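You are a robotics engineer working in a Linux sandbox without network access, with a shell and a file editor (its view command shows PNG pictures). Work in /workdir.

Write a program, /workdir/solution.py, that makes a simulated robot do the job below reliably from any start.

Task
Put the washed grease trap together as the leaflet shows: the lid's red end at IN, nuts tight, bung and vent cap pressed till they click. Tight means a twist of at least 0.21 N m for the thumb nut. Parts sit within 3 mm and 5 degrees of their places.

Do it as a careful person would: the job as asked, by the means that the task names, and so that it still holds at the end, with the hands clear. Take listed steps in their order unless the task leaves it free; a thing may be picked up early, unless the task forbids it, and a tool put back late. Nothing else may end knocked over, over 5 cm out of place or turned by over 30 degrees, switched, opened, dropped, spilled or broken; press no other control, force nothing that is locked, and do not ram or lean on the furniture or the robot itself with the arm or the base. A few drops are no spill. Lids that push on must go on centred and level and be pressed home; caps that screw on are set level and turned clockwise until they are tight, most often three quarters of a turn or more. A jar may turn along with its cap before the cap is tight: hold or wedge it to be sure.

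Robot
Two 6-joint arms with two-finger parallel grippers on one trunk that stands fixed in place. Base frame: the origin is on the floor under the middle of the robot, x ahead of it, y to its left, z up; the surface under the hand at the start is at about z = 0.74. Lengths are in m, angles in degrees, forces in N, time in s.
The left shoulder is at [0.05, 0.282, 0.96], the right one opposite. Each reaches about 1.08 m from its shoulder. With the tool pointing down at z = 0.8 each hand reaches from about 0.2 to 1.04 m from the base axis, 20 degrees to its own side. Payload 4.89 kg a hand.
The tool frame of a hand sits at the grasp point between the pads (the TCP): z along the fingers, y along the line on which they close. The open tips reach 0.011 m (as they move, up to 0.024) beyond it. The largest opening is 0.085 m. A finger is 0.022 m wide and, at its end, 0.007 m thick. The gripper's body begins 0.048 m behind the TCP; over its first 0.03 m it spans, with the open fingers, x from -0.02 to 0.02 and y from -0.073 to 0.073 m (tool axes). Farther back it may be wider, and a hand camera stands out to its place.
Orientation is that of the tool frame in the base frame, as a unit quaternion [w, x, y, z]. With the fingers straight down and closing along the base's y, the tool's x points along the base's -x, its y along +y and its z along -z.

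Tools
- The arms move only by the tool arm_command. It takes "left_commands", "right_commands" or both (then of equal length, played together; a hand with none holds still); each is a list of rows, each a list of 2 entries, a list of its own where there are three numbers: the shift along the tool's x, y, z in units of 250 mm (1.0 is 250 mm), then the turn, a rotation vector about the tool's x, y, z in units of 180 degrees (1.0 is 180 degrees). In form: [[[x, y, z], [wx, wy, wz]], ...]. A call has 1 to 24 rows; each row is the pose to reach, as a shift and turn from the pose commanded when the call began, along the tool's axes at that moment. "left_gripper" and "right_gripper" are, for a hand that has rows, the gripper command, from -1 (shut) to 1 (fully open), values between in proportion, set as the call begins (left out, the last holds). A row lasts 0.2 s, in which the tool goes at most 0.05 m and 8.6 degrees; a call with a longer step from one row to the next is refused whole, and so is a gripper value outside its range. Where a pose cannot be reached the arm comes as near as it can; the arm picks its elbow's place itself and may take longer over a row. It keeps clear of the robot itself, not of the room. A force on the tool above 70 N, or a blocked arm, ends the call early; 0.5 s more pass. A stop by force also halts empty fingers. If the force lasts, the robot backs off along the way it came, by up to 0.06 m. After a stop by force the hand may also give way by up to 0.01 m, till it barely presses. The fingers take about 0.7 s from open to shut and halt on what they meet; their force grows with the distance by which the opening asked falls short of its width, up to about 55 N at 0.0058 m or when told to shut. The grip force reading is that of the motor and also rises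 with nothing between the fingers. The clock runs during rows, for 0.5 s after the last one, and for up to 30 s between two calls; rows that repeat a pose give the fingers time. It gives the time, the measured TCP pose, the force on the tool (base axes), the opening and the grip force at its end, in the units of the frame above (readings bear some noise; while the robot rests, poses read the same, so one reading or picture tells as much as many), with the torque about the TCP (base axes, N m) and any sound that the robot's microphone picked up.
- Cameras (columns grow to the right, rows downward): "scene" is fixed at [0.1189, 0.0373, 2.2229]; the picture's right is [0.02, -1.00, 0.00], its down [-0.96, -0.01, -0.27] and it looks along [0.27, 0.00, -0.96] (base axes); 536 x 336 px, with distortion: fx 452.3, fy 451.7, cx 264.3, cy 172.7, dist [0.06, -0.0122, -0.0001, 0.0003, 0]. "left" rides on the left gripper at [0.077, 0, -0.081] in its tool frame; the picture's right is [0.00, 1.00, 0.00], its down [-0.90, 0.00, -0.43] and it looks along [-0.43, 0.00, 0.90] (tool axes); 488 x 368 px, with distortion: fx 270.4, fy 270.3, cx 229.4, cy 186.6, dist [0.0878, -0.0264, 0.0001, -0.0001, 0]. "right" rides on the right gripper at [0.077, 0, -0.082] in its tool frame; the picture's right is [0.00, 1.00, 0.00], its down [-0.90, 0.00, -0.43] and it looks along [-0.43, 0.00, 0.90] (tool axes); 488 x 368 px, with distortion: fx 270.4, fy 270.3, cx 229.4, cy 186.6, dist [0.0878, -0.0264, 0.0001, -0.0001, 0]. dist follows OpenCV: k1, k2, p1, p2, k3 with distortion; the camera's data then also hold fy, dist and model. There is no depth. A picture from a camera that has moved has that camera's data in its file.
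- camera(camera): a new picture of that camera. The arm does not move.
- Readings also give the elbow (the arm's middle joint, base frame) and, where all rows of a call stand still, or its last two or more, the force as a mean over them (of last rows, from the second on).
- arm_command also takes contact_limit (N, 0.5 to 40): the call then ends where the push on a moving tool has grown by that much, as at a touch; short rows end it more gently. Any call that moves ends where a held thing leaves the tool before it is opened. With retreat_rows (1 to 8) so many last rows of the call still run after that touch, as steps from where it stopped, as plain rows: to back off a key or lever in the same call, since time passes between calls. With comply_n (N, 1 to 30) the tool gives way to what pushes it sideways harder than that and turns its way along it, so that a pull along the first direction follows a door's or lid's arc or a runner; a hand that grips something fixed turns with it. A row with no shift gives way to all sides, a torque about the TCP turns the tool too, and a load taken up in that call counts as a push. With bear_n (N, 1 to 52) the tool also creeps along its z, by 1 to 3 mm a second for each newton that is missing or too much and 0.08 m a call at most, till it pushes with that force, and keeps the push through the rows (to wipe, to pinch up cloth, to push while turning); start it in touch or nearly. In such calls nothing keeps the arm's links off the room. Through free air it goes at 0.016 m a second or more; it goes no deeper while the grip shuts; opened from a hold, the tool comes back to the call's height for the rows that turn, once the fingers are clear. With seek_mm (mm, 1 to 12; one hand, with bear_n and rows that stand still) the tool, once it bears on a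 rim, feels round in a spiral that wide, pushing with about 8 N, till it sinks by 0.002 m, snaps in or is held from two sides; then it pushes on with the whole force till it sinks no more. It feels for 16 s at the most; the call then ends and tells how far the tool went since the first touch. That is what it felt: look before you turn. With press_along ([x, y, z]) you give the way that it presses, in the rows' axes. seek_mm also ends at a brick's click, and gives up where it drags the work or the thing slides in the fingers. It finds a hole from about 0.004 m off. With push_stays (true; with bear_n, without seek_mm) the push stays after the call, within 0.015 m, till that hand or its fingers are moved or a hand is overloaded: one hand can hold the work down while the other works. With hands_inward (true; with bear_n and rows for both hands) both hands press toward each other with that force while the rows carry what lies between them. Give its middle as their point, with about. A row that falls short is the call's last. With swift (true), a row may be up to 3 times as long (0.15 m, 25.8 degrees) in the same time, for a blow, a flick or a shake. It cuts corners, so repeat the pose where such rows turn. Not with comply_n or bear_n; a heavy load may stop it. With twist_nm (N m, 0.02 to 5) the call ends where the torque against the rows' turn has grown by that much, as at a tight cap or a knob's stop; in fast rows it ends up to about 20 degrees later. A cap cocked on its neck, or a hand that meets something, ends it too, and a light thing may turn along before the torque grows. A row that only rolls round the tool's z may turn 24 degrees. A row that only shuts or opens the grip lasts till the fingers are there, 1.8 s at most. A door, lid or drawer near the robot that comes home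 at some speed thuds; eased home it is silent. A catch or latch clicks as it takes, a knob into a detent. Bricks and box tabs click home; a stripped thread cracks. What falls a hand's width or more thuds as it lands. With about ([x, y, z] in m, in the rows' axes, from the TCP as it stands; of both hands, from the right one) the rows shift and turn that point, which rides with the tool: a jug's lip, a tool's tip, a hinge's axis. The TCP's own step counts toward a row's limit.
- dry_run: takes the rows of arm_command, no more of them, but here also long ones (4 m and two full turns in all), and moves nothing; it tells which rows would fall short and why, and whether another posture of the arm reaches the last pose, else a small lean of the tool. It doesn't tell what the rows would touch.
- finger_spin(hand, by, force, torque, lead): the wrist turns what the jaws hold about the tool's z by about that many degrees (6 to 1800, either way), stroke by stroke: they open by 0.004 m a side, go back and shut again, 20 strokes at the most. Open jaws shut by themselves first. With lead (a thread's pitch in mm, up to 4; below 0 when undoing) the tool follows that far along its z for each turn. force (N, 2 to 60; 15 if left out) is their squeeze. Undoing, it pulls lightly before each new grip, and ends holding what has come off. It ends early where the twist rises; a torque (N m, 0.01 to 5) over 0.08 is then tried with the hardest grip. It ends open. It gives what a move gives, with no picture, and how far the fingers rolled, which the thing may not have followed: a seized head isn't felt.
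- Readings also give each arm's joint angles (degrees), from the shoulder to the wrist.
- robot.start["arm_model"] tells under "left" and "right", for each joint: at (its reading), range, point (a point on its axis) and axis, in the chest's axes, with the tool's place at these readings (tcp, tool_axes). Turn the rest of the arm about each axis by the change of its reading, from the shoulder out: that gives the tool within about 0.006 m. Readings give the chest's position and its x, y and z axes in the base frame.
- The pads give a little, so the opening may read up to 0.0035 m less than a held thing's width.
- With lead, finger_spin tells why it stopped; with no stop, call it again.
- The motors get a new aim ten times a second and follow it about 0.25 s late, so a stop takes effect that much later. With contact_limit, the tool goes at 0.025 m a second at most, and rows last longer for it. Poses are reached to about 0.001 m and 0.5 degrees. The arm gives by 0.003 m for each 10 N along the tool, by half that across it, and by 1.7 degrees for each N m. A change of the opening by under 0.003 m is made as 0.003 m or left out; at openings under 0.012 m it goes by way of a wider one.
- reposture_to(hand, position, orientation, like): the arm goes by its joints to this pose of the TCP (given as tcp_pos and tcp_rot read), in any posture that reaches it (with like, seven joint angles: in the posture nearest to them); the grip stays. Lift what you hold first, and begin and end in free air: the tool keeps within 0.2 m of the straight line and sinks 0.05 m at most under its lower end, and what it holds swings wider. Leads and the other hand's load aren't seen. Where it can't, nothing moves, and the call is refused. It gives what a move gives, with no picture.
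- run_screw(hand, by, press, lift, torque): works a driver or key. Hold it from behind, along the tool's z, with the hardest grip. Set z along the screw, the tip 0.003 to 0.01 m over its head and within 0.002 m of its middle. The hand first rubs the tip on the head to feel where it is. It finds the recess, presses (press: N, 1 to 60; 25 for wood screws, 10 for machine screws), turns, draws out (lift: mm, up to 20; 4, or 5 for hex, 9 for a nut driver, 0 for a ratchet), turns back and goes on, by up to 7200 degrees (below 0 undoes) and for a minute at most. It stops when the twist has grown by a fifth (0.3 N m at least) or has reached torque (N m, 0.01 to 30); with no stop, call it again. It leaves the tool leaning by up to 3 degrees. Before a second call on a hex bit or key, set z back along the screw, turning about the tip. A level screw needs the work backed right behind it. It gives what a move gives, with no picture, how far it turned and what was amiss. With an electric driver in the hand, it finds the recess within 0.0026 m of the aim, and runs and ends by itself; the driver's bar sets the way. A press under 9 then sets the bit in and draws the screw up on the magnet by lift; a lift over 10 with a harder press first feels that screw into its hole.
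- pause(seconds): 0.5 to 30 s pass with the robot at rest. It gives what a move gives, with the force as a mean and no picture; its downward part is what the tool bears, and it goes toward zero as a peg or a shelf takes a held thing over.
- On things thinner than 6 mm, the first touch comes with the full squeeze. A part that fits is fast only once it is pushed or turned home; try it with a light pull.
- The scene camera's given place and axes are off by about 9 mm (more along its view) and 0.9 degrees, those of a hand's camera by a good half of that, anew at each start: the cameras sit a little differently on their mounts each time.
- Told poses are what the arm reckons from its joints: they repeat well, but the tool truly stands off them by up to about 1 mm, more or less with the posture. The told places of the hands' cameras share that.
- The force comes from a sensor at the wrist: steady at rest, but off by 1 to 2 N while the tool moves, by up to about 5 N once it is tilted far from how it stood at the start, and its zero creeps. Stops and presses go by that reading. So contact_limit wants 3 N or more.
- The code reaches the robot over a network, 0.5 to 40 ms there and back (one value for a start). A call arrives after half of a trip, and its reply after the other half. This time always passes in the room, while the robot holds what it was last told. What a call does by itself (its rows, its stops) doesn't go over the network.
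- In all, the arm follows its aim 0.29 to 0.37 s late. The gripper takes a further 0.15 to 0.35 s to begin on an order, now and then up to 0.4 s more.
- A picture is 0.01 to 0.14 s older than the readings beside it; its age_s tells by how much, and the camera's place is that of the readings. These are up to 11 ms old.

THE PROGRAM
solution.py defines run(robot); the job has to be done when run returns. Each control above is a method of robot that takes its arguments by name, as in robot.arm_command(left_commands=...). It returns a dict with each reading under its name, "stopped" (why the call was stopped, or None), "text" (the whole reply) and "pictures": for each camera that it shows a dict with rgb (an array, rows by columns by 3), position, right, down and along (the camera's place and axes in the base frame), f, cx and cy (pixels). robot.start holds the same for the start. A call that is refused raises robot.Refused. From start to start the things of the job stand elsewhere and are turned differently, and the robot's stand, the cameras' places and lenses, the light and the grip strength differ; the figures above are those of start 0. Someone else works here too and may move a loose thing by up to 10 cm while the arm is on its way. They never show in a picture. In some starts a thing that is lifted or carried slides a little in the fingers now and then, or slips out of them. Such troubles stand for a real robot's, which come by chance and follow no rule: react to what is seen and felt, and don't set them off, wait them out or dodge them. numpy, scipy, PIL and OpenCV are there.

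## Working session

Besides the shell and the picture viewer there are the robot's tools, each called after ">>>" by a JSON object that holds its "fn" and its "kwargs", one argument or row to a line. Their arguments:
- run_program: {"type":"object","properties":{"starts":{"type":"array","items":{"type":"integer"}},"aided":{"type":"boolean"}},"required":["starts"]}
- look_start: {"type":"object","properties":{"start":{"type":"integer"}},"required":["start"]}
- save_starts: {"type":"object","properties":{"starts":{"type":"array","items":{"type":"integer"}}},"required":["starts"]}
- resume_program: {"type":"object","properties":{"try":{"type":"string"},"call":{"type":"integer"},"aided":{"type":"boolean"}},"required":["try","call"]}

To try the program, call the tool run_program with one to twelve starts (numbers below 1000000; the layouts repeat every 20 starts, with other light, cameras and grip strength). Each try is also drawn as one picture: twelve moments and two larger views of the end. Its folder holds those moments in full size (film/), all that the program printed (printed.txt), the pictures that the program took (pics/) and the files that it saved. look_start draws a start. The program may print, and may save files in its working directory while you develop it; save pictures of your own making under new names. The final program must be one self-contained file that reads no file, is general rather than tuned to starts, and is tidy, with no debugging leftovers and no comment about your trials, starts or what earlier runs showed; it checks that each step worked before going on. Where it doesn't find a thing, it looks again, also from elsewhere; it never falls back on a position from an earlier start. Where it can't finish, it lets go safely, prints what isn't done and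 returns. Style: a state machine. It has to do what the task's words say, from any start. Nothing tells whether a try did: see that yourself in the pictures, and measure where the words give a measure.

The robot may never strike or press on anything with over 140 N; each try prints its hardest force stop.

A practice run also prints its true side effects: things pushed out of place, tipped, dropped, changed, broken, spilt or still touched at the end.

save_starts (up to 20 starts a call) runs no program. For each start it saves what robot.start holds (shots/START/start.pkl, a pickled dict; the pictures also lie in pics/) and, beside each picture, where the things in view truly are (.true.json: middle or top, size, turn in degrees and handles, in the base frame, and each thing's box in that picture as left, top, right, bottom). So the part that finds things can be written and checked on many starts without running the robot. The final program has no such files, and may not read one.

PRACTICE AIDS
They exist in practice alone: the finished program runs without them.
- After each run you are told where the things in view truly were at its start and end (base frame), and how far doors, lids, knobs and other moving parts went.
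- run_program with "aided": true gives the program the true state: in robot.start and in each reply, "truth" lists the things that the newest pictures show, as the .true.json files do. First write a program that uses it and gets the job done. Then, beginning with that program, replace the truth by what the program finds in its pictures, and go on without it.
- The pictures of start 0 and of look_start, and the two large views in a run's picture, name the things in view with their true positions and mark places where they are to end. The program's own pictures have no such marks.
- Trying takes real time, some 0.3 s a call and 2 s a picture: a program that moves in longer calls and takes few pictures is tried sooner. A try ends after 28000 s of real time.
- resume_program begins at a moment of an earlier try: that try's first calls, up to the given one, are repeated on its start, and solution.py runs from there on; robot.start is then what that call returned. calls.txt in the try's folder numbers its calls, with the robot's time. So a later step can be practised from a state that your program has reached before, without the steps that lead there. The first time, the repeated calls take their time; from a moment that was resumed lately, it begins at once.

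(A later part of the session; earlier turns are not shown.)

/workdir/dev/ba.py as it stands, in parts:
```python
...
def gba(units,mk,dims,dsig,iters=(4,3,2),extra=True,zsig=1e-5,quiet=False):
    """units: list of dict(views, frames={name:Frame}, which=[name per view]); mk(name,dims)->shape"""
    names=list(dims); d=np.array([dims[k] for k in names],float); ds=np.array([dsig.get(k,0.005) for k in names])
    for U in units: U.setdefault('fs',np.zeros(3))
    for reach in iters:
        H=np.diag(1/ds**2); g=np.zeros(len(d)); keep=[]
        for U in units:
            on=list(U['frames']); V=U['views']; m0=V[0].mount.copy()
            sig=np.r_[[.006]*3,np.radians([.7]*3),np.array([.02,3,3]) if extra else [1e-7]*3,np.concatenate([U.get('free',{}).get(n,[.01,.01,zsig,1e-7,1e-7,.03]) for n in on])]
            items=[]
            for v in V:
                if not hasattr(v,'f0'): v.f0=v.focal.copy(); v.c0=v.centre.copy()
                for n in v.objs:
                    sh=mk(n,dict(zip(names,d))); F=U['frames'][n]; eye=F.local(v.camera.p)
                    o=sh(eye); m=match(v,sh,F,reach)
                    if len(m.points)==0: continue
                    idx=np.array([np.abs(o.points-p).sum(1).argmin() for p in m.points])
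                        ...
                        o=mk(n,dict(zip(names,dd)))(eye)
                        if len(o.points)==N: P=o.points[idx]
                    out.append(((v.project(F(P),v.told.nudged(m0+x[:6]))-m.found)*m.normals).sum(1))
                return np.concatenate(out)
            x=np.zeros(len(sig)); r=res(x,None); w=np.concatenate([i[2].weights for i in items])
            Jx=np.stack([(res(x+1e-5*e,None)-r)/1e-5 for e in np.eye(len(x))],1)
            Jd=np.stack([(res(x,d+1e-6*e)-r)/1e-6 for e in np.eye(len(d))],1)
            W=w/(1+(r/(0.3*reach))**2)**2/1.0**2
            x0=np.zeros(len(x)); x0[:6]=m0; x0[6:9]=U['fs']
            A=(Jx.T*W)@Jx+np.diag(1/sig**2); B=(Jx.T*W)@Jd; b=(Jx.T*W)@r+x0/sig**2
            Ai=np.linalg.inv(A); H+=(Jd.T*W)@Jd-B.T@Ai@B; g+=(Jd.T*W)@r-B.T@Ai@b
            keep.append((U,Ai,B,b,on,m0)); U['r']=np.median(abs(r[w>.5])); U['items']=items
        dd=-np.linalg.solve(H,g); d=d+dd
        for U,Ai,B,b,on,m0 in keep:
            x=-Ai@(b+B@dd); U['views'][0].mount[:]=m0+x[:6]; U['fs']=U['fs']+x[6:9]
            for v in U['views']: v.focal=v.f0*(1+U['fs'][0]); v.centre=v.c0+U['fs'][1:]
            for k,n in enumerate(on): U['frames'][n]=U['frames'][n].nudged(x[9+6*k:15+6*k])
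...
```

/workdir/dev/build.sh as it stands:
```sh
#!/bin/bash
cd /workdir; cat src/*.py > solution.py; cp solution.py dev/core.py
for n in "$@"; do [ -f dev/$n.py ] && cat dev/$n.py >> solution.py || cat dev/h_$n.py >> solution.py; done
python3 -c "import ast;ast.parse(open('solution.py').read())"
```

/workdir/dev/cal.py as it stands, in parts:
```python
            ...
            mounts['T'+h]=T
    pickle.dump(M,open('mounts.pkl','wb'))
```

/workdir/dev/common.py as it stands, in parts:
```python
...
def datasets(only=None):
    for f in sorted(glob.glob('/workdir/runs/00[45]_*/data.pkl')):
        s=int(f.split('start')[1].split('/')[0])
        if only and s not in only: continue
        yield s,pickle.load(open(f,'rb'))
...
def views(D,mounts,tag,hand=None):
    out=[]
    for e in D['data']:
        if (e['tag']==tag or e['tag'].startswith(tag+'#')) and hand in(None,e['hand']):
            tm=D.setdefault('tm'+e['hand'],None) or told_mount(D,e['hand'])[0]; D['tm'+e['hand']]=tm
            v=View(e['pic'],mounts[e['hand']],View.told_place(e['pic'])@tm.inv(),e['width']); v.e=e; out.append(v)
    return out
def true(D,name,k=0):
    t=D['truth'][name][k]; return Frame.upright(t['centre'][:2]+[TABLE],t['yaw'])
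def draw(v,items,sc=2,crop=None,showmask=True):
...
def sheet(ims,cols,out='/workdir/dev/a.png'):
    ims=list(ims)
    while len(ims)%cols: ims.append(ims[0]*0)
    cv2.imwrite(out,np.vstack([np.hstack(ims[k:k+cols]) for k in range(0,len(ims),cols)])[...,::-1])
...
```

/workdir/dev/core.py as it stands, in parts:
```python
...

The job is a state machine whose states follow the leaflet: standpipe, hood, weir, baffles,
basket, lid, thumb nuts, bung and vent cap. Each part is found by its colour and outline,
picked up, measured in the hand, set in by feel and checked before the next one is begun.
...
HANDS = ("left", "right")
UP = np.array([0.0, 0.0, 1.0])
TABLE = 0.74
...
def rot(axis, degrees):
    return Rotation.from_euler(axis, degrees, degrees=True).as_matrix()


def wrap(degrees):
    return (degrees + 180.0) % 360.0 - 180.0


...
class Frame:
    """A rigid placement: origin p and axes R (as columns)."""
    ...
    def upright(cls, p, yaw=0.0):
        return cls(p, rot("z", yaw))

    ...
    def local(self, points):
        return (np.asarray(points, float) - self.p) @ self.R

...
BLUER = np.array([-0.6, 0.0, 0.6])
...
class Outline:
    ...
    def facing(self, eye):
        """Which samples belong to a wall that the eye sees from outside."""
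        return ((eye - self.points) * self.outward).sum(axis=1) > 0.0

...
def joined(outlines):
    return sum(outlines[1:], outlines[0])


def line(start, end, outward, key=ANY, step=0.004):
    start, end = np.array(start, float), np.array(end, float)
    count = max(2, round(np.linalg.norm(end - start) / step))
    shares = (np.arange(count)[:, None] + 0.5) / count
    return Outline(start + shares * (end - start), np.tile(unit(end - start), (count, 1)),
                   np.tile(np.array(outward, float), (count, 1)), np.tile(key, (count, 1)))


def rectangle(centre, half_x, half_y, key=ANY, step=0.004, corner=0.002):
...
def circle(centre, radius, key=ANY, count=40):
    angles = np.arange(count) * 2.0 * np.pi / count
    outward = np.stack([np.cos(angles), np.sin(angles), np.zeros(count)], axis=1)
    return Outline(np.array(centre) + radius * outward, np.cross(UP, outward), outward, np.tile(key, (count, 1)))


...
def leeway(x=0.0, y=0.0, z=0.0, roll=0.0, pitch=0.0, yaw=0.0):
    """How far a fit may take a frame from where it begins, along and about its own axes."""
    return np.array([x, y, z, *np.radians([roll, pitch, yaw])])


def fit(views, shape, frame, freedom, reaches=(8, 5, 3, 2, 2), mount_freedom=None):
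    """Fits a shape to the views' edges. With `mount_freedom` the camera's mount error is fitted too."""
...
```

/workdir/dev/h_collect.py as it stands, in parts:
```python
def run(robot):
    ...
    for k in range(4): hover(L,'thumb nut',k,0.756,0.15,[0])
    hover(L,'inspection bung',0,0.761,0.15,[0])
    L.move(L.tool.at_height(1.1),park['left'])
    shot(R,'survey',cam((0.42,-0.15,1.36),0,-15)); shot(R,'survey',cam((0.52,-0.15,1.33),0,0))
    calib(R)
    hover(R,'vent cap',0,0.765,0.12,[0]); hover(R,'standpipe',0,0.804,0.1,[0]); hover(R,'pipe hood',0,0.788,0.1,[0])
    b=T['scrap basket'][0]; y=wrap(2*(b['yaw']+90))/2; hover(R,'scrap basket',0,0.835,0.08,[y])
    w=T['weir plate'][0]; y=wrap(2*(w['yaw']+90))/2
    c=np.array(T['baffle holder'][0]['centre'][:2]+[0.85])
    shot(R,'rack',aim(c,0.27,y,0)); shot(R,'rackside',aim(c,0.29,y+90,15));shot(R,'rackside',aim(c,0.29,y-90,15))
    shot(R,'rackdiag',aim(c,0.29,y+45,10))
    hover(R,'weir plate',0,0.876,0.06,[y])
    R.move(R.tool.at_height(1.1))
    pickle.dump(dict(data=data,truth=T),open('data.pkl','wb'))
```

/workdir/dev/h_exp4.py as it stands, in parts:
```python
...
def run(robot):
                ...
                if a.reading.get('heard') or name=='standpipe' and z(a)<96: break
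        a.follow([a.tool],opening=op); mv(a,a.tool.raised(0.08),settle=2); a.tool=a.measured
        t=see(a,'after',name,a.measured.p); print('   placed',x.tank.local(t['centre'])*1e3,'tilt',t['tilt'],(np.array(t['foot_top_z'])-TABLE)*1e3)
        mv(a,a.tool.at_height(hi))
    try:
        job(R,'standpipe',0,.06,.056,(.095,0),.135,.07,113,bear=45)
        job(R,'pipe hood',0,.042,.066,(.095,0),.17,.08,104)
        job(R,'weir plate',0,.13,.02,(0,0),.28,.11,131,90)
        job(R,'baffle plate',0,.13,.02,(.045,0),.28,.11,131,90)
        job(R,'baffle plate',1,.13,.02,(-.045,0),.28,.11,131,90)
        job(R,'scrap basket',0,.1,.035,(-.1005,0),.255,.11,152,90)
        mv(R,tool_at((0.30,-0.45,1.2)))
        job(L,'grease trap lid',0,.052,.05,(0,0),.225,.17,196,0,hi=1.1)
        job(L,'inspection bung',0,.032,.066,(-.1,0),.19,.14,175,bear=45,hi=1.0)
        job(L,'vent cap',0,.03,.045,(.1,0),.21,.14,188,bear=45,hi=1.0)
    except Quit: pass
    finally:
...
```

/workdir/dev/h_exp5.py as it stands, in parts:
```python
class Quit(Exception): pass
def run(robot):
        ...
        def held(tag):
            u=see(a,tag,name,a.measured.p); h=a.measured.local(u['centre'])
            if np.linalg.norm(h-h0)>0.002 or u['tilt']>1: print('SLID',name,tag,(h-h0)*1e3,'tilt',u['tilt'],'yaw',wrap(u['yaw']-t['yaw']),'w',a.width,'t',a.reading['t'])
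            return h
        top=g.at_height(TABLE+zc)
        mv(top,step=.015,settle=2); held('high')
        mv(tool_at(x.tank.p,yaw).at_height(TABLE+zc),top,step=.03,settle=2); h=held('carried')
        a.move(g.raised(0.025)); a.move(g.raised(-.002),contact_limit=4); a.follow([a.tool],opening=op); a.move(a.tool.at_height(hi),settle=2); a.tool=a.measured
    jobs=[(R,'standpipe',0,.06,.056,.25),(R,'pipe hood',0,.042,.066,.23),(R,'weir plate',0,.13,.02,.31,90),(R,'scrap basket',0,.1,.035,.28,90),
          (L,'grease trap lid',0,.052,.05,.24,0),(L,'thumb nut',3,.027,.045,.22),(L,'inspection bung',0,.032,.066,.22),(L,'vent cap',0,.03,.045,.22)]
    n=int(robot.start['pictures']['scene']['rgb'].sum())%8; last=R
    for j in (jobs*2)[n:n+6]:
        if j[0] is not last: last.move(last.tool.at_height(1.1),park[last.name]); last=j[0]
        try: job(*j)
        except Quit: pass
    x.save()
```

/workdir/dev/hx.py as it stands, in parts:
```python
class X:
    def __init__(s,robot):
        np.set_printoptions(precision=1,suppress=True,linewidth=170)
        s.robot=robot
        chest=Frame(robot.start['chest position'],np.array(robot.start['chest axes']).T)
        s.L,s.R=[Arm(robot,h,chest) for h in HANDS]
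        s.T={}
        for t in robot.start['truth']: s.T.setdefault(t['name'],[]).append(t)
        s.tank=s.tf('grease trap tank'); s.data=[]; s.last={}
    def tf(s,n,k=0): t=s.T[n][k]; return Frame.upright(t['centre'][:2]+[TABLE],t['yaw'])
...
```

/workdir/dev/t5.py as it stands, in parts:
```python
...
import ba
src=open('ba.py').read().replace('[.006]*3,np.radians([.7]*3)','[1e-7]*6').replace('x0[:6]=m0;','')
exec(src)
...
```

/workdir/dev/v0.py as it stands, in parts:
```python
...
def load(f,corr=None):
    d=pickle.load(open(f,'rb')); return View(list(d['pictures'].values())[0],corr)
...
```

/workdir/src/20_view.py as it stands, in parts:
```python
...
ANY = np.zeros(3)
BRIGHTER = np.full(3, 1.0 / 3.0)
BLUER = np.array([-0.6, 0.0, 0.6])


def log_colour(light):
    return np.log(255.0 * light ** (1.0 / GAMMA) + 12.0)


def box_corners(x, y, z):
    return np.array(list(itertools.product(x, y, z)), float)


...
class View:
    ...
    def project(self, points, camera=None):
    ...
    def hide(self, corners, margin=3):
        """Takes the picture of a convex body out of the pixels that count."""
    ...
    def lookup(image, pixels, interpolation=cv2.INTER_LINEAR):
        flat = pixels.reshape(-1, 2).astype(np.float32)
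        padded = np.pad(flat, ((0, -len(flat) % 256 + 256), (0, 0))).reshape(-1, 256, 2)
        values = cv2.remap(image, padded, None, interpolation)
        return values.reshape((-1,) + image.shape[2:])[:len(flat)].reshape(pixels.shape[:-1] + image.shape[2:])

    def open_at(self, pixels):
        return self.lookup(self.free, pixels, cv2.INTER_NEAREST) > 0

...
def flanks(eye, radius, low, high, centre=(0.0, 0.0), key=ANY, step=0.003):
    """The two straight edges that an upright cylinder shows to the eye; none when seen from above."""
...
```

View /workdir/dev/a.png

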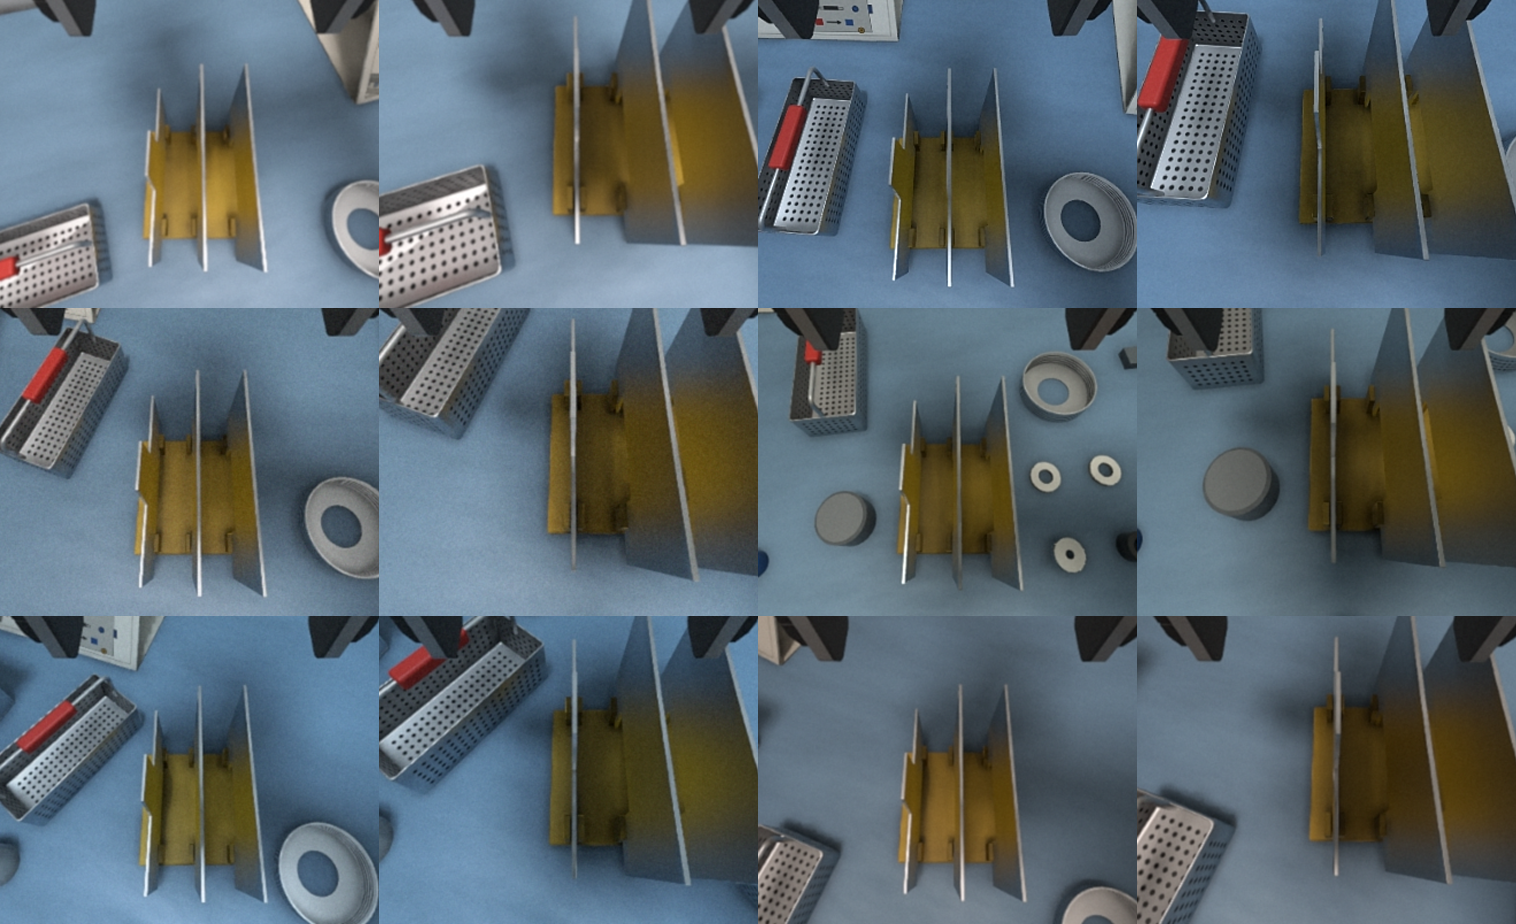

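```bash
cd /workdir/dev && cat ba.py && cat > t6.py <<'E'
from ba import *
M=pickle.load(open('mounts.pkl','rb'))
GREYER=np.array([-.7,0,-.3]); LESS_RED=np.array([-.7,.7,0])
def mk(n,d):
    def ridge(y0,y1,z,ends):
        o=joined([line((s*d['t'],y0+.002,z),(s*d['t'],y1-.002,z),(s,0,0),GREYER) for s in(1,-1)])
        for y,s in ends: o=o+line((-.0008,y,z),(.0008,y,z),(0,s,0),GREYER,.0004)
        return o
    def sh(eye):
        if n.startswith('baffle'): return ridge(-d['L'],d['L'],d['H'],((d['L'],1),(-d['L'],-1)))
        if n=='weir plate': return ridge(-d['tab'],d['tab'],d['Hw'],((d['tab'],1),(-d['tab'],-1)))+ridge(d['tab']+.01,d['Lw'],d['sh'],((d['Lw'],1),))+ridge(-d['Lw'],-d['tab']-.01,d['sh'],((-d['Lw'],-1),))
        if n=='scrap basket':
            h=rectangle((0,0,d['gz']),d['gx'],d['gy'],LESS_RED,.003); h.points[h.facing(eye),2]=d['gb']
            r=rectangle((0,0,d['rz']),d['rx'],d['ry'],GREYER,.005,.006)
            return h+r
        if n=='grease trap lid':
            z=.0037; o=rectangle((0,0,z),.1548,.103,BLUER,.008)
            for sx,k in((-1,LESS_RED),(1,-BLUER)):
                o=o+rectangle((sx*d['qx'],d['qy'],z),d['qa'],d['qb'],k)
            return o+circle((-.1,0,z),.0185,-BLUER,24)
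    return sh
dims=dict(t=.0015,L=.0805,Lw=.0805,H=.136,Hw=.136,tab=.02,sh=.105,gz=.095,gb=.087,gx=.007,gy=.03,rz=.056,rx=.036,ry=.08,qx=.064,qy=-.060,qa=.015,qb=.014)
units=[];ims=[]
for s,D in datasets():
    for h in HANDS:
        U=dict(views=[],frames={},s=s,h=h)
        if h=='right':
            V=views(D,M[s],'rack',h)+views(D,M[s],'rackdiag',h)+views(D,M[s],'weir plate',h)+views(D,M[s],'rackside',h); B=views(D,M[s],'scrap basket',h)
            if not V: continue
            for v in V: v.objs=['baffle1','baffle0','scrap basket']+(['weir plate'] if v.e['tag']!='rackside' else [])
            for v in B: v.objs=['scrap basket']
            U['views']=V+B
            for n,tn,k in(('weir plate','weir plate',0),('baffle0','baffle plate',0),('baffle1','baffle plate',1),('scrap basket','scrap basket',0)):
                f=fit([v for v in V+B if n in v.objs],mk(n,dims),true(D,tn,k),leeway(.003,.003,0,0,0,1),(8,5,4,3,2)); U['frames'][n]=f.frame
        else:
            n='grease trap lid';V=views(D,M[s],n,h)+views(D,M[s],'lid',h)
            for v in V: v.objs=[n]
            U['views']=V; U['frames'][n]=fit(V,mk(n,dims),true(D,n),leeway(.003,.003,0,0,0,1),(4,3,2)).frame
        units.append(U)
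src=open('ba.py').read().replace('[.006]*3,np.radians([.7]*3)','[1e-7]*6').replace('x0[:6]=m0;','')
exec(src)
dims=gba(units,mk,dims,{},iters=(6,4,3,2,2),extra=False)
DD=dict(datasets())
for n,tn,k in(('weir plate','weir plate',0),('baffle0','baffle plate',0),('baffle1','baffle plate',1),('scrap basket','scrap basket',0),('grease trap lid','grease trap lid',0)):
    e=[];sc=[]
    for U in units:
        if n in U['frames']:
            t=true(DD[U['s']],tn,k); e.append([*(t.local(U['frames'][n].p)[:2]*1e3),wrap(U['frames'][n].yaw-t.yaw)])
            V=[v for v in U['views'] if n in v.objs]; sc.append(fit(V,mk(n,dims),U['frames'][n],leeway(.001,.001),(2,)).score)
            if U['s'] in(0,31) and n in('weir plate','scrap basket'):
                for v in (V[0],V[-1]) if n[0]=='s' else V[:2]: ims.append(draw(v,[(mk(n,dims),U['frames'][n])],1.7,(340,440)))
    print(n,np.mean(e,0),np.std(e,0),np.array(sc))
sheet(ims,4)
E
python3 t6.py 2>&1 | tail -12
```

```text
from common import *
from scipy.sparse import lil_matrix
import sys
def gba(units,mk,dims,dsig,iters=(4,3,2),extra=True,zsig=1e-5,quiet=False):
    """units: list of dict(views, frames={name:Frame}, which=[name per view]); mk(name,dims)->shape"""
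    names=list(dims); d=np.array([dims[k] for k in names],float); ds=np.array([dsig.get(k,0.005) for k in names])
    for U in units: U.setdefault('fs',np.zeros(3))
    for reach in iters:
        H=np.diag(1/ds**2); g=np.zeros(len(d)); keep=[]
        for U in units:
            on=list(U['frames']); V=U['views']; m0=V[0].mount.copy()
            sig=np.r_[[.006]*3,np.radians([.7]*3),np.array([.02,3,3]) if extra else [1e-7]*3,np.concatenate([U.get('free',{}).get(n,[.01,.01,zsig,1e-7,1e-7,.03]) for n in on])]
            items=[]
            for v in V:
                if not hasattr(v,'f0'): v.f0=v.focal.copy(); v.c0=v.centre.copy()
                for n in v.objs:
                    sh=mk(n,dict(zip(names,d))); F=U['frames'][n]; eye=F.local(v.camera.p)
                    o=sh(eye); m=match(v,sh,F,reach)
                    if len(m.points)==0: continue
                    idx=np.array([np.abs(o.points-p).sum(1).argmin() for p in m.points])
                    items.append((v,n,m,idx,eye,len(o.points)))
            def res(x,dd):
                out=[]
                for v,n,m,idx,eye,N in items:
                    v.focal=v.f0*(1+U['fs'][0]+x[6]); v.centre=v.c0+U['fs'][1:]+x[7:9]
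                    k=on.index(n); F=U['frames'][n].nudged(x[9+6*k:15+6*k])
                    P=m.points
                    if dd is not None:
                        o=mk(n,dict(zip(names,dd)))(eye)
                        if len(o.points)==N: P=o.points[idx]
                    out.append(((v.project(F(P),v.told.nudged(m0+x[:6]))-m.found)*m.normals).sum(1))
                return np.concatenate(out)
            x=np.zeros(len(sig)); r=res(x,None); w=np.concatenate([i[2].weights for i in items])
            Jx=np.stack([(res(x+1e-5*e,None)-r)/1e-5 for e in np.eye(len(x))],1)
            Jd=np.stack([(res(x,d+1e-6*e)-r)/1e-6 for e in np.eye(len(d))],1)
            W=w/(1+(r/(0.3*reach))**2)**2/1.0**2
            x0=np.zeros(len(x)); x0[:6]=m0; x0[6:9]=U['fs']
            A=(Jx.T*W)@Jx+np.diag(1/sig**2); B=(Jx.T*W)@Jd; b=(Jx.T*W)@r+x0/sig**2
            Ai=np.linalg.inv(A); H+=(Jd.T*W)@Jd-B.T@Ai@B; g+=(Jd.T*W)@r-B.T@Ai@b
            keep.append((U,Ai,B,b,on,m0)); U['r']=np.median(abs(r[w>.5])); U['items']=items
        dd=-np.linalg.solve(H,g); d=d+dd
        for U,Ai,B,b,on,m0 in keep:
            x=-Ai@(b+B@dd); U['views'][0].mount[:]=m0+x[:6]; U['fs']=U['fs']+x[6:9]
            for v in U['views']: v.focal=v.f0*(1+U['fs'][0]); v.centre=v.c0+U['fs'][1:]
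            for k,n in enumerate(on): U['frames'][n]=U['frames'][n].nudged(x[9+6*k:15+6*k])
        if not quiet: print(reach,' '.join(f'{k}={v*1e3:.2f}' for k,v in zip(names,d)),'med',np.mean([U['r'] for U in units]).round(3))
    return dict(zip(names,d))
6 t=1.22 L=80.52 Lw=80.01 H=136.09 Hw=136.56 tab=18.12 sh=95.61 gz=93.76 gb=84.28 gx=6.86 gy=29.36 rz=55.05 rx=36.20 ry=80.24 qx=64.07 qy=-60.17 qa=15.00 qb=14.00 med 0.291
4 t=1.18 L=80.52 Lw=80.28 H=136.11 Hw=136.43 tab=17.85 sh=87.79 gz=93.58 gb=83.51 gx=6.85 gy=29.29 rz=54.86 rx=36.23 ry=80.29 qx=64.13 qy=-60.17 qa=15.00 qb=14.00 med 0.202
3 t=1.17 L=80.52 Lw=80.29 H=136.11 Hw=136.41 tab=17.82 sh=86.92 gz=93.53 gb=83.27 gx=6.84 gy=29.31 rz=54.80 rx=36.24 ry=80.31 qx=64.23 qy=-60.17 qa=15.00 qb=14.01 med 0.184
2 t=1.17 L=80.51 Lw=80.30 H=136.12 Hw=136.40 tab=17.82 sh=86.70 gz=93.51 gb=83.19 gx=6.85 gy=29.33 rz=54.77 rx=36.24 ry=80.31 qx=64.38 qy=-60.18 qa=15.00 qb=14.01 med 0.179
2 t=1.17 L=80.50 Lw=80.31 H=136.13 Hw=136.39 tab=17.82 sh=86.60 gz=93.50 gb=83.14 gx=6.85 gy=29.33 rz=54.75 rx=36.24 ry=80.32 qx=64.58 qy=-60.18 qa=15.00 qb=14.01 med 0.177
weir plate [ 0.2   0.38 -0.06] [0.95 0.69 0.29] [0.94 0.93 0.97 0.95 0.97 0.98 0.99 0.98 0.95 0.96 0.97 0.96]
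baffle0 [ 2.2   0.61 -0.09] [0.72 0.72 0.3 ] [0.98 0.91 0.97 0.97 0.97 0.97 0.98 0.98 0.95 0.97 0.96 0.97]
baffle1 [ 2.11  0.55 -0.09] [0.89 0.73 0.3 ] [0.96 0.94 0.96 0.96 0.98 0.96 0.98 0.96 0.89 0.98 0.96 0.98]
scrap basket [0.1  0.36 0.15] [0.61 1.12 0.28] [0.84 0.77 0.81 0.82 0.82 0.72 0.84 0.7  0.71 0.8  0.73 0.79]
grease trap lid [ 0.19  0.07 -0.03] [0.65 0.48 0.28] [0.93 0.92 0.92 0.9  0.93 0.93 0.93 0.9  0.93 0.94 0.95 0.92]
```

View /workdir/dev/a.png

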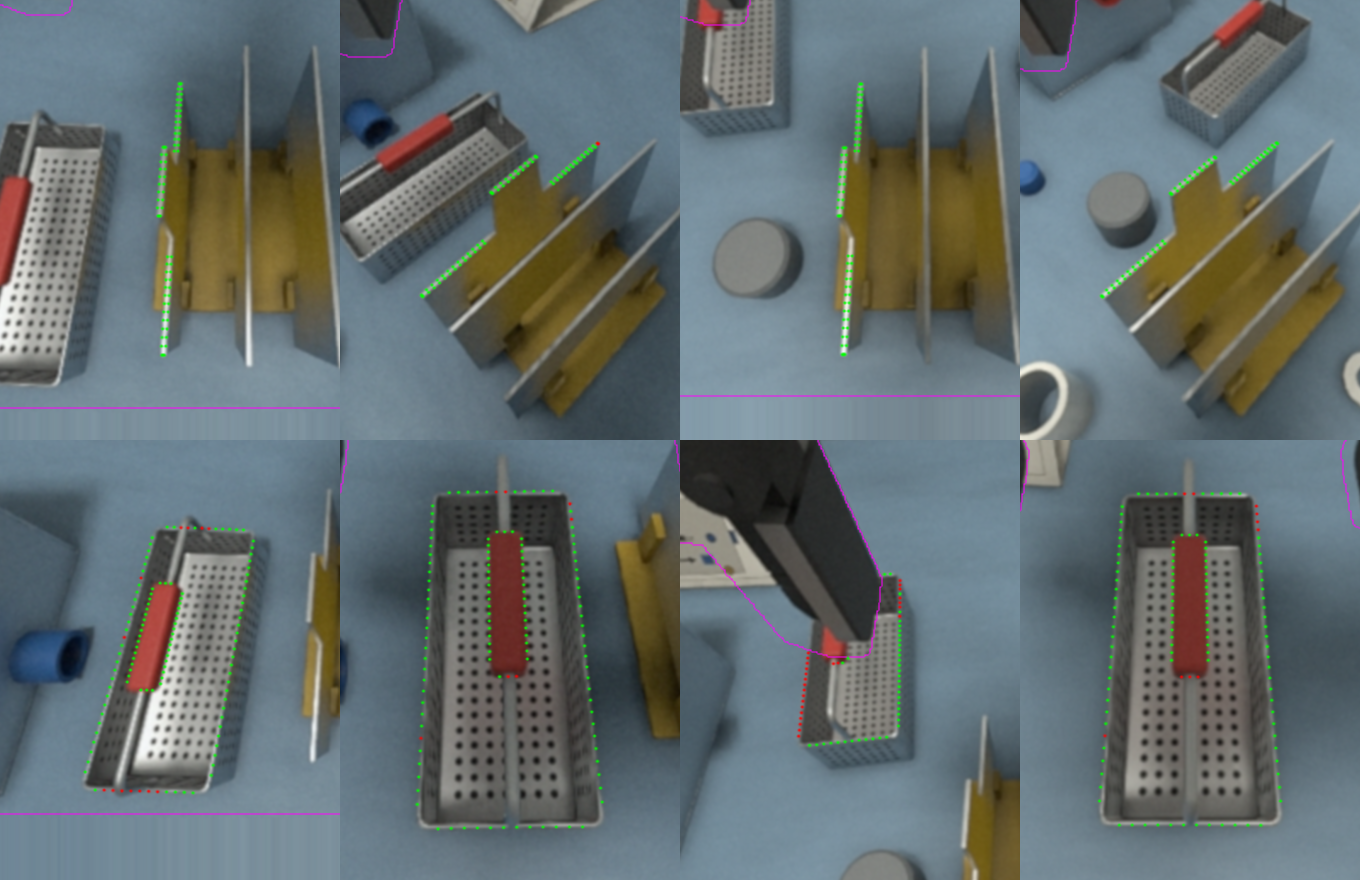

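```bash
cd /workdir && cat > src/30_parts.py <<'E'
# ---------------------------------------------------------------------------------------------
# The parts
#
# Each part's frame lies under its middle. Plates and basket have their long side along y; tank
# and lid have x pointing from IN to OUT. An outline function gives the edges that an eye at the
# given point sees, and a stencil lists (tone, weight, points) that mark the part in a picture.
# ---------------------------------------------------------------------------------------------

RIM_TOP, LID_TOP, STUD_TOP = 0.1425, 0.0037, 0.158
STUDS = ((0.11, 0.094), (-0.11, -0.094), (-0.11, 0.094), (0.11, -0.094))
PLATE_HALF, PLATE_TOP, WEIR_TAB, WEIR_SHOULDER = 0.0804, 0.130, 0.0178, 0.0803


def far_side(outline, eye):
    return outline[~outline.facing(eye)]


def near_side(outline, eye):
    return outline[outline.facing(eye)]


def gasket_outline(eye):
    edges = rectangle((0.0, 0.0, RIM_TOP), 0.1536, 0.1018, BRIGHTER, 0.006)
    edges.points[edges.facing(eye), 2] -= 0.001
    return edges


def seen_through_rim(outline, eye):
    """The part of an outline inside the tank that its walls leave in sight."""
    rise = (RIM_TOP - outline.points[:, 2:]) / (eye[2] - outline.points[:, 2:])
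    crossing = outline.points + (eye - outline.points) * rise
    return outline[(np.abs(crossing[:, :2]) < (0.134, 0.079)).all(axis=1) | (rise[:, 0] < 0.0)]


def stub_outline(eye):
    return seen_through_rim(circle((0.095, 0.0, 0.0553), 0.0107, BRIGHTER, 24), eye)


def empty_tank_outline(eye):
    return gasket_outline(eye) + stub_outline(eye)


def lid_outline(eye):
    return joined([rectangle((0.0, 0.0, LID_TOP), 0.1548, 0.103, ANY, 0.008),
                   rectangle((-0.064, -0.0602, LID_TOP), 0.014, 0.014, LESS_RED),
                   rectangle((0.064, -0.0602, LID_TOP), 0.014, 0.014, -BLUER)])


def pipe_outline(eye):
    return (circle((0.0, 0.0, 0.064), 0.0198, -BRIGHTER) + circle((0.0, 0.0, 0.064), 0.0159, BRIGHTER)
            + flanks(eye, 0.02, 0.004, 0.058))


def hood_outline(eye):
    return (far_side(circle((0.0, 0.0, 0.0458), 0.0249), eye) + near_side(circle((0.0, 0.0, 0.0), 0.0247), eye)
            + flanks(eye, 0.0247, 0.004, 0.04))


def nut_outline(eye):
    return (far_side(circle((0.0, 0.0, 0.016), 0.0129, BLUER), eye) + circle((0.0, 0.0, 0.016), 0.0032, BRIGHTER, 16)
            + near_side(circle((0.0, 0.0, 0.0065), 0.0135, BLUER), eye))


def bung_outline(eye):
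    return (far_side(circle((0.0, 0.0, 0.021), 0.023, LESS_RED), eye)
            + near_side(circle((0.0, 0.0, 0.0075), 0.0235, LESS_RED), eye))


def cap_outline(eye):
    return (far_side(circle((0.0, 0.0, 0.024), 0.0126, -BLUER), eye)
            + near_side(circle((0.0, 0.0, 0.0), 0.0122, -BLUER), eye) + flanks(eye, 0.0126, 0.003, 0.021, key=-BLUER))


def ridge(start, end, z, free_ends):
    """A plate's narrow top face from y = start to y = end."""
    sides = [line((side * 0.0012, start + 0.002, z), (side * 0.0012, end - 0.002, z), (side, 0.0, 0.0), DULLER)
             for side in (1.0, -1.0)]
    return joined(sides + [line((-0.0008, y, z), (0.0008, y, z), (0.0, np.sign(y), 0.0), DULLER, 0.0002)
                           for y in free_ends])


def baffle_outline(eye):
    return ridge(-PLATE_HALF, PLATE_HALF, PLATE_TOP, (-PLATE_HALF, PLATE_HALF))


def weir_outline(eye):
    edges = ridge(-WEIR_TAB, WEIR_TAB, PLATE_TOP, (-WEIR_TAB, WEIR_TAB))
    shoulders = (ridge(WEIR_TAB + 0.006, PLATE_HALF, WEIR_SHOULDER, (PLATE_HALF,))
                 + ridge(-PLATE_HALF, -WEIR_TAB - 0.006, WEIR_SHOULDER, (-PLATE_HALF,)))
    return edges + shoulders


def basket_outline(eye):
    handle = rectangle((0.0, 0.0, 0.0935), 0.00685, 0.0293, LESS_RED, 0.003)
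    handle.points[handle.facing(eye), 2] = 0.0832
    return handle + rectangle((0.0, 0.0, 0.0548), 0.0362, 0.0803, DULLER, 0.005, 0.006)


def ring(radius, z, centre=(0.0, 0.0)):
    return circle((*centre, z), radius, count=12).points


def border(half_x, half_y, z, centre=(0.0, 0.0), step=0.03):
    return rectangle((*centre, z), half_x, half_y, step=step, corner=0.0).points


def stripe(start, end, z):
    return line((0.0, start, z), (0.0, end, z), UP, step=0.005).points


def disc_stencil(tone, radius, z):
    return ((tone, 1.0, np.vstack([ring(0.45 * radius, z), ring(0.75 * radius, z)])),
            (tone, -1.0, ring(1.25 * radius + 0.008, z)))


@dataclass(frozen=True, eq=False)
class Kind:
    """What a kind of part looks like and how it is held."""
    name: str
    outline: object
    stencil: tuple
    size: tuple                 # half length, half width and height
    period: float = 0.0         # the turn after which it looks the same; 0 for round parts
    foot: float = 0.0           # how high over the table it stands while it waits
    grip_height: float = 0.0    # of the TCP over its foot
    grip_width: float = 0.0
    grip_turn: float = 0.0      # of the tool against the part's frame
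    opening: float = 0.0        # of the fingers on their way to it


TANK = Kind("tank", gasket_outline,
            (("dark", 1.0, border(0.147, 0.095, RIM_TOP)), ("dark", -0.8, border(0.166, 0.114, RIM_TOP))),
            (0.155, 0.103, STUD_TOP), period=180.0)
RACK = Kind("rack", None, (("yellow", 1.0, np.vstack([ring(r, 0.02) for r in (0.015, 0.03, 0.045)])),),
            (0.06, 0.06, 0.036))
PIPE = Kind("standpipe", pipe_outline,
            (("light", 1.0, ring(0.018, 0.064)), ("light", -0.6, ring(0.009, 0.064)), ("grey", -0.5, ring(0.036, 0.064))),
            (0.02, 0.02, 0.064), grip_height=0.058, grip_width=0.039, opening=0.06)
HOOD = Kind("hood", hood_outline, disc_stencil("grey", 0.025, 0.047) + (("light", -0.5, ring(0.018, 0.047)),),
            (0.025, 0.025, 0.048), grip_height=0.040, grip_width=0.05, opening=0.07)
WEIR = Kind("weir", weir_outline,
            (("ridge", 0.3, stripe(-0.017, 0.017, PLATE_TOP)), ("ridge", 0.35, stripe(0.024, 0.08, WEIR_SHOULDER)),
             ("ridge", 0.35, stripe(-0.08, -0.024, WEIR_SHOULDER))),
            (0.0015, PLATE_HALF, PLATE_TOP), period=180.0, foot=0.006,
            grip_height=0.122, grip_width=0.003, grip_turn=90.0, opening=0.022)
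BAFFLE = replace(WEIR, name="baffle", outline=baffle_outline, stencil=(("ridge", 1.0, stripe(-0.08, 0.08, PLATE_TOP)),))
BASKET = Kind("basket", basket_outline,
              (("red", 1.0, border(0.003, 0.026, 0.092, step=0.008)), ("red", -1.0, border(0.018, 0.042, 0.092, step=0.012)),
               ("grey", 0.3, border(0.03, 0.07, 0.055))),
              (0.0365, 0.0805, 0.095), period=180.0, grip_height=0.094, grip_width=0.014, grip_turn=90.0, opening=0.04)
LID = Kind("lid", lid_outline,
           (("red", 0.35, ring(0.008, LID_TOP, (-0.064, -0.06))), ("blue", 0.35, ring(0.008, LID_TOP, (0.064, -0.06))),
            ("grey", 0.3, border(0.145, 0.093, LID_TOP)), ("grey", -0.3, border(0.168, 0.116, LID_TOP))),
           (0.155, 0.103, 0.049), period=360.0, grip_height=0.046, grip_width=0.016, opening=0.045)
NUT = Kind("thumb nut", nut_outline, disc_stencil("yellow", 0.013, 0.016),
           (0.014, 0.014, 0.016), grip_height=0.027, grip_width=0.027, opening=0.045)
BUNG = Kind("bung", bung_outline, disc_stencil("red", 0.023, 0.021),
            (0.024, 0.024, 0.021), grip_height=0.031, grip_width=0.047, opening=0.068)
CAP = Kind("vent cap", cap_outline, disc_stencil("blue", 0.0125, 0.024),
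           (0.013, 0.013, 0.025), grip_height=0.029, grip_width=0.0255, opening=0.045)


E
cat > src/40_search.py <<'E'
# ---------------------------------------------------------------------------------------------
# Searching pictures for parts
# ---------------------------------------------------------------------------------------------

WORK_AREA = np.array([[0.16, -0.50], [0.95, 0.78]])


def ramp(value, low, high):
    return np.clip((value - low) / (high - low), 0.0, 1.0)


def tone_pictures(view):
    """How far each pixel is red, yellow, blue, grey, dark, light or a thin ridge, judged against the table."""
    colour = log_colour(view.light)
    sample = colour[view.free > 0][::7]
    blueness = sample[:, 2] - sample[:, 0]
    r, g, b = np.moveaxis(colour - np.median(sample[blueness > 0.6 * np.percentile(blueness, 90)], axis=0), -1, 0)
    red, yellow = ramp(r - g, 0.5, 0.75), ramp(1.5 * g - b - 0.5 * r, 0.25, 0.6)
    grey = ramp(r - b, 0.1, 0.22) * (1.0 - red) * (1.0 - yellow)
    whiteness = np.minimum(r, b + 0.3)
    thin = cv2.morphologyEx(whiteness, cv2.MORPH_TOPHAT, cv2.getStructuringElement(cv2.MORPH_ELLIPSE, (9, 9)))
    return {"red": red, "yellow": yellow, "blue": ramp(b - r, 0.3, 0.55), "grey": grey,
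            "dark": ramp(-g, 0.15, 0.45) * ramp(r - b, 0.0, 0.15), "light": grey * ramp(r, 0.3, 0.55),
            "ridge": cv2.dilate(ramp(thin, 0.06, 0.2), np.ones((2, 2), np.uint8))}


class Search:
    """Slides stencils over a part of the table, on which the views' tones are laid out by height."""

    def __init__(self, views, area=WORK_AREA, pixel=0.003):
        self.views, self.pixel = views, pixel
        self.tones = [tone_pictures(view) for view in views]
        self.x, self.y = np.meshgrid(*(np.arange(low, high, pixel) for low, high in area.T), indexing="ij")
        self.layers = {}

    def layer(self, tone, z):
        if (tone, z) not in self.layers:
            points = np.stack([self.x, self.y, np.full_like(self.x, z)], axis=-1)
            total, count = np.zeros(self.x.shape, np.float32), np.zeros(self.x.shape, np.float32)
            for view, tones in zip(self.views, self.tones):
                pixels = view.project(points)
                seen = view.open_at(pixels)
                total += seen * view.lookup(tones[tone], pixels)
                count += seen
            self.layers[tone, z] = total / np.maximum(count, 1.0)
        return self.layers[tone, z]

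    def places(self, kind, least, count=6, level=None, turn=3.0):
        """The best places for this kind of part, as (score, frame), the best first."""
        level = TABLE + kind.foot if level is None else level
        rows, columns = self.x.shape
        pad = int(0.25 / self.pixel)
        layers = [np.pad(self.layer(tone, round(level + points[0, 2], 4)), pad) for tone, _, points in kind.stencil]
        best, best_yaw = np.zeros((rows, columns), np.float32), np.zeros((rows, columns))
        for yaw in np.arange(0.0, max(kind.period, turn), turn):
            score = np.zeros_like(best)
            for layer, (_, weight, points) in zip(layers, kind.stencil):
                shifts = np.round((points @ rot("z", yaw).T)[:, :2] / self.pixel).astype(int) + pad
                score += weight / len(shifts) * sum(layer[i:i + rows, j:j + columns] for i, j in shifts)
            best_yaw[score > best] = yaw
            best = np.maximum(best, score)
        found = []
        while len(found) < count and best.max() > least:
            cell = np.unravel_index(best.argmax(), best.shape)
            frame = Frame.upright((self.x[cell], self.y[cell], level), best_yaw[cell])
            found.append((float(best[cell]), frame))
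            local = frame.local(np.stack([self.x, self.y, self.x], axis=-1))
            best[(np.abs(local[..., :2]) < np.array(kind.size[:2]) + 0.012).all(axis=-1)] = 0.0
        return found


def settle_on(views, kind, frame, reaches=(8, 5, 3, 2, 2)):
    """Fits a part that stands level, from a place that is right to some millimetres."""
    return fit(views, kind.outline, frame, leeway(0.006, 0.006, yaw=2.0 if kind.period else 0.0), reaches)


E
python3 - <<'E'
s=open('/workdir/src/20_view.py').read()
s=s.replace('BLUER = np.array([-0.6, 0.0, 0.6])\n','BLUER = np.array([-0.6, 0.0, 0.6])\nLESS_RED = np.array([-0.7, 0.7, 0.0])\nDULLER = np.array([-0.7, 0.0, -0.3])\n')
open('/workdir/src/20_view.py','w').write(s)
E
dev/build.sh; cd dev; cat > t7.py <<'E'
from common import *
import time
M=pickle.load(open('mounts.pkl','rb'))
TN={TANK:'grease trap tank',RACK:'baffle holder',PIPE:'standpipe',HOOD:'pipe hood',WEIR:'weir plate',BAFFLE:'baffle plate',BASKET:'scrap basket',LID:'grease trap lid',NUT:'thumb nut',BUNG:'inspection bung',CAP:'vent cap'}
def rep(D,k,found,V,tol=.02):
    T=[true(D,TN[k],i) for i in range(len(D['truth'][TN[k]]))]; good=[];bad=[]
    for sc,f in found:
        d=min(np.linalg.norm((f.p-t.p)[:2]) for t in T)
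        fs=max(r.score*(r.count>20) for r in [settle_on([v],k,f,(4,3,2)) for v in V]) if k.outline and V else 0
        (good if d<tol else bad).append(f'{sc:.2f}/{fs:.2f}'+(f'({d*1e3:.0f},{wrap((f.yaw-T[0].yaw)*360/k.period)*k.period/360:.0f})' if k.period and d<tol else ''))
    return f"{k.name[:5]} {' '.join(good)}{' MISSING' if len(good)<len(T) else ''}"+(f" [{' '.join(bad[:2])}]" if bad else '')
for s,D in datasets():
    t0=time.time(); Z={h:np.zeros(6) for h in HANDS}
    o=[rep(D,TANK,Search(views(D,Z,'survey','left'),pixel=.004).places(TANK,.3,2),[],.03)]
    V=views(D,M[s],'survey')+views(D,M[s],'calib'); T=M[s]['Tleft']
    for v in V: v.hide(T(box_corners((-.155,.155),(-.103,.103),(.135,.15)))); v.hide(T(box_corners((-.14,.14),(-.085,.085),(0,.14))))
    S=Search(V)
    for k in (LID,BASKET,RACK,PIPE,HOOD,NUT,BUNG,CAP): o.append(rep(D,k,S.places(k,.25,6 if k is NUT else 2,turn=5),V[:4],.03 if k is RACK else .015))
    c=true(D,'baffle holder').p[:2]; V=views(D,M[s],'rack')+views(D,M[s],'rackdiag')
    S=Search(V,np.array([c-.16,c+.16]),.0015)
    for k in (WEIR,BAFFLE): o.append(rep(D,k,S.places(k,.3,3,turn=1.5),V))
    print(s,' | '.join(o),f'{time.time()-t0:.1f}s')
E
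python3 t7.py
```

```text
0 tank 0.96/0.00(5,-1) [0.52/0.00] | lid 1.00/0.92(1,0) [0.54/0.21] | baske 1.25/0.90(2,3) [0.83/0.35] | rack  MISSING [0.46/0.00 0.33/0.00] | stand 0.71/1.00 [0.31/0.42] | hood 1.00/1.00 [0.76/0.24] | thumb 0.95/1.00 0.93/1.00 0.93/1.00 0.74/0.95 [0.68/0.61 0.60/0.48] | bung 1.00/0.97 [0.66/0.22] | vent   MISSING [0.66/0.47 0.49/0.69] | weir 0.99/1.00(2,0) [0.85/0.56 0.77/0.47] | baffl 1.00/1.00(3,0) 0.97/1.00(6,0) [0.73/0.57] 1.6s
9 tank 0.89/0.00(8,1) [0.69/0.00] | lid 0.98/1.00(2,2) [0.48/0.35] | baske 1.28/0.54(2,-1) [0.83/0.13] | rack 0.58/0.00 [0.31/0.00] | stand 0.63/1.00 [0.26/0.28] | hood 0.99/1.00 [0.90/0.18] | thumb 0.93/1.00 0.74/1.00 0.55/0.96 0.54/0.91 [0.47/0.46 0.44/0.54] | bung 1.00/0.90 [0.58/0.30] | vent  0.62/1.00 [0.75/0.36] | weir 0.96/1.00(3,0) [0.66/0.55 0.64/0.53] | baffl 1.00/0.98(1,0) 0.99/1.00(2,0) [0.63/0.56] 1.5s
21 tank 0.96/0.00(4,-1) [0.45/0.00] | lid 1.00/0.91(2,0) [0.49/0.28] | baske 1.27/0.72(1,-2) [0.84/0.21] | rack  MISSING [0.41/0.00 0.40/0.00] | stand 0.99/1.00 | hood 0.99/1.00 [0.94/0.49] | thumb 0.94/0.89 0.93/1.00 0.93/0.71 0.86/1.00 [0.61/0.62 0.59/0.45] | bung 1.00/0.93 [0.66/0.29] | vent   MISSING [0.78/0.48 0.57/0.59] | weir 1.00/1.00(3,0) [0.76/0.48 0.72/0.52] | baffl 1.00/0.98(3,0) 1.00/1.00(3,0) [0.74/0.51] 1.4s
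22 tank 0.92/0.00(2,0) [0.55/0.00] | lid 1.00/1.00(3,0) [0.61/0.22] | baske 1.24/0.94(2,2) [0.92/0.19] | rack  MISSING [0.36/0.00 0.33/0.00] | stand 0.90/0.94 | hood 1.00/0.89 [0.89/0.09] | thumb 0.98/0.82 0.98/1.00 0.97/0.66 0.92/0.89 [0.65/0.41 0.64/0.52] | bung 1.00/0.93 [0.76/0.31] | vent  0.59/1.00 [0.75/0.42] | weir 1.00/1.00(3,-0) [0.81/0.43 0.79/0.39] | baffl 1.00/1.00(2,-0) 1.00/1.00(4,-0) [0.74/0.48] 1.3s
25 tank 0.96/0.00(3,0) [0.59/0.00] | lid 0.98/0.94(2,2) [0.56/0.25] | baske 1.24/0.94(2,2) [0.81/0.18] | rack 0.64/0.00 [0.38/0.00] | stand 0.88/1.00 [0.38/0.33] | hood 0.99/0.82 [0.86/0.08] | thumb 0.96/1.00 0.94/0.91 0.64/1.00 0.48/1.00 [0.57/0.50 0.46/0.32] | bung 1.00/0.97 [0.63/0.00] | vent   MISSING [0.83/0.73 0.52/0.59] | weir 1.00/1.00(1,0) [0.86/0.71 0.67/0.68] | baffl 1.00/0.98(3,0) 1.00/1.00(3,0) [0.58/0.76] 1.3s
27 tank 0.92/0.00(8,1) [0.44/0.00] | lid 0.96/0.96(4,2) [0.52/0.27] | baske 1.27/0.73(1,0) [0.84/0.20] | rack 0.41/0.00 [0.37/0.00] | stand 0.89/0.97 | hood 0.99/1.00 [0.91/0.63] | thumb 0.93/1.00 0.91/0.79 0.75/1.00 0.72/1.00 [0.63/0.51 0.59/0.59] | bung 1.00/0.97 [0.62/0.24] | vent  0.53/1.00 [0.59/0.51] | weir 1.00/1.00(2,0) [0.71/0.43 0.70/0.64] | baffl 1.00/1.00(5,0) 1.00/1.00(3,0) [0.69/0.41] 1.4s
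30 tank 0.79/0.00(9,1) [0.50/0.00] | lid 1.00/1.00(1,0) [0.60/0.22] | baske 1.26/0.89(1,-1) [0.88/0.21] | rack  MISSING [0.51/0.00 0.41/0.00] | stand 0.52/0.87 [0.26/0.36] | hood 1.00/1.00 [0.85/0.48] | thumb 0.96/0.96 0.95/0.86 0.94/1.00 0.82/1.00 [0.63/0.55 0.56/0.38] | bung 1.00/0.97 [0.65/0.00] | vent  0.54/1.00 [0.79/0.81] | weir 1.00/1.00(3,1) [0.71/0.68 0.67/0.65] | baffl 1.00/1.00(2,1) 0.99/1.00(5,1) [0.62/0.23] 1.4s
31 tank 0.92/0.00(5,-1) [0.47/0.00] | lid 0.99/0.95(3,2) [0.45/0.28] | baske 1.27/0.84(1,0) [0.85/0.22] | rack 0.33/0.00 [0.62/0.00] | stand 0.94/0.87 | hood 0.94/1.00 [0.77/0.44] | thumb 0.92/1.00 0.79/1.00 0.78/0.88 0.77/0.98 [0.65/0.52 0.53/0.56] | bung 1.00/0.85 [0.59/0.32] | vent  0.53/1.00 [0.67/0.67] | weir 1.00/1.00(0,-0) [0.67/0.29 0.66/0.76] | baffl 0.99/1.00(4,-0) 0.96/1.00(3,-0) [0.67/0.58] 1.3s
32 tank 0.95/0.00(5,-1) [0.51/0.00] | lid 0.91/0.97(3,-2) [0.62/0.25] | baske 1.29/0.67(1,-1) [0.81/0.34] | rack 0.49/0.00 [0.36/0.00] | stand 0.90/0.99 [0.32/0.24] | hood 1.00/1.00 [0.78/0.51] | thumb 0.96/0.82 0.95/0.70 0.93/0.68 0.68/1.00 [0.54/0.34 0.53/0.31] | bung 1.00/1.00 [0.63/0.27] | vent   MISSING [0.89/0.60 0.64/0.25] | weir 1.00/1.00(1,0) [0.74/0.34 0.68/0.33] | baffl 1.00/1.00(4,0) 1.00/0.96(3,0) [0.67/0.47] 1.4s
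34 tank 0.95/0.00(4,-2) [0.64/0.00] | lid 1.00/0.94(3,-1) [0.53/0.27] | baske 1.27/0.87(3,-3) [0.86/0.45] | rack  MISSING [0.46/0.00 0.37/0.00] | stand 0.96/1.00 | hood 0.97/1.00 [0.88/0.09] | thumb 0.95/0.84 0.95/0.84 0.86/0.84 0.68/1.00 [0.63/0.71 0.57/0.57] | bung 1.00/0.97 [0.73/0.17] | vent   MISSING [0.85/0.58 0.63/0.66] | weir 1.00/1.00(3,1) [0.78/0.47 0.73/0.51] | baffl 1.00/1.00(3,1) 1.00/1.00(4,1) [0.78/0.56] 1.3s
35 tank 0.94/0.00(8,-1) [0.49/0.00] | lid 0.86/0.94(2,2) [0.53/0.21] | baske 1.29/0.83(2,0) [0.89/0.24] | rack 0.46/0.00 [0.32/0.00] | stand 0.96/1.00 [0.40/0.26] | hood 0.99/1.00 [0.86/0.72] | thumb 0.95/0.75 0.95/1.00 0.95/0.84 0.68/1.00 [0.49/0.83 0.40/0.40] | bung 1.00/1.00 [0.69/0.23] | vent  0.52/1.00 [0.91/0.34] | weir 0.99/1.00(2,-0) [0.86/0.63 0.80/0.44] | baffl 1.00/1.00(2,-0) 0.98/1.00(3,-0) [0.74/0.38] 1.4s
37 tank 0.97/0.00(7,1) [0.53/0.00] | lid 1.00/0.99(0,1) [0.55/0.38] | baske 1.28/0.89(1,1) [0.80/0.13] | rack 0.46/0.00 [0.29/0.00] | stand 0.90/0.99 | hood 1.00/1.00 [0.81/0.52] | thumb 0.97/1.00 0.94/0.82 0.94/0.86 0.86/1.00 [0.62/0.57 0.59/0.50] | bung 1.00/0.85 [0.62/0.26] | vent   MISSING [0.91/0.48 0.75/0.55] | weir 1.00/1.00(1,0) [0.66/0.60 0.63/0.45] | baffl 1.00/1.00(3,0) 1.00/1.00(3,0) [0.59/0.35] 1.6s
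```

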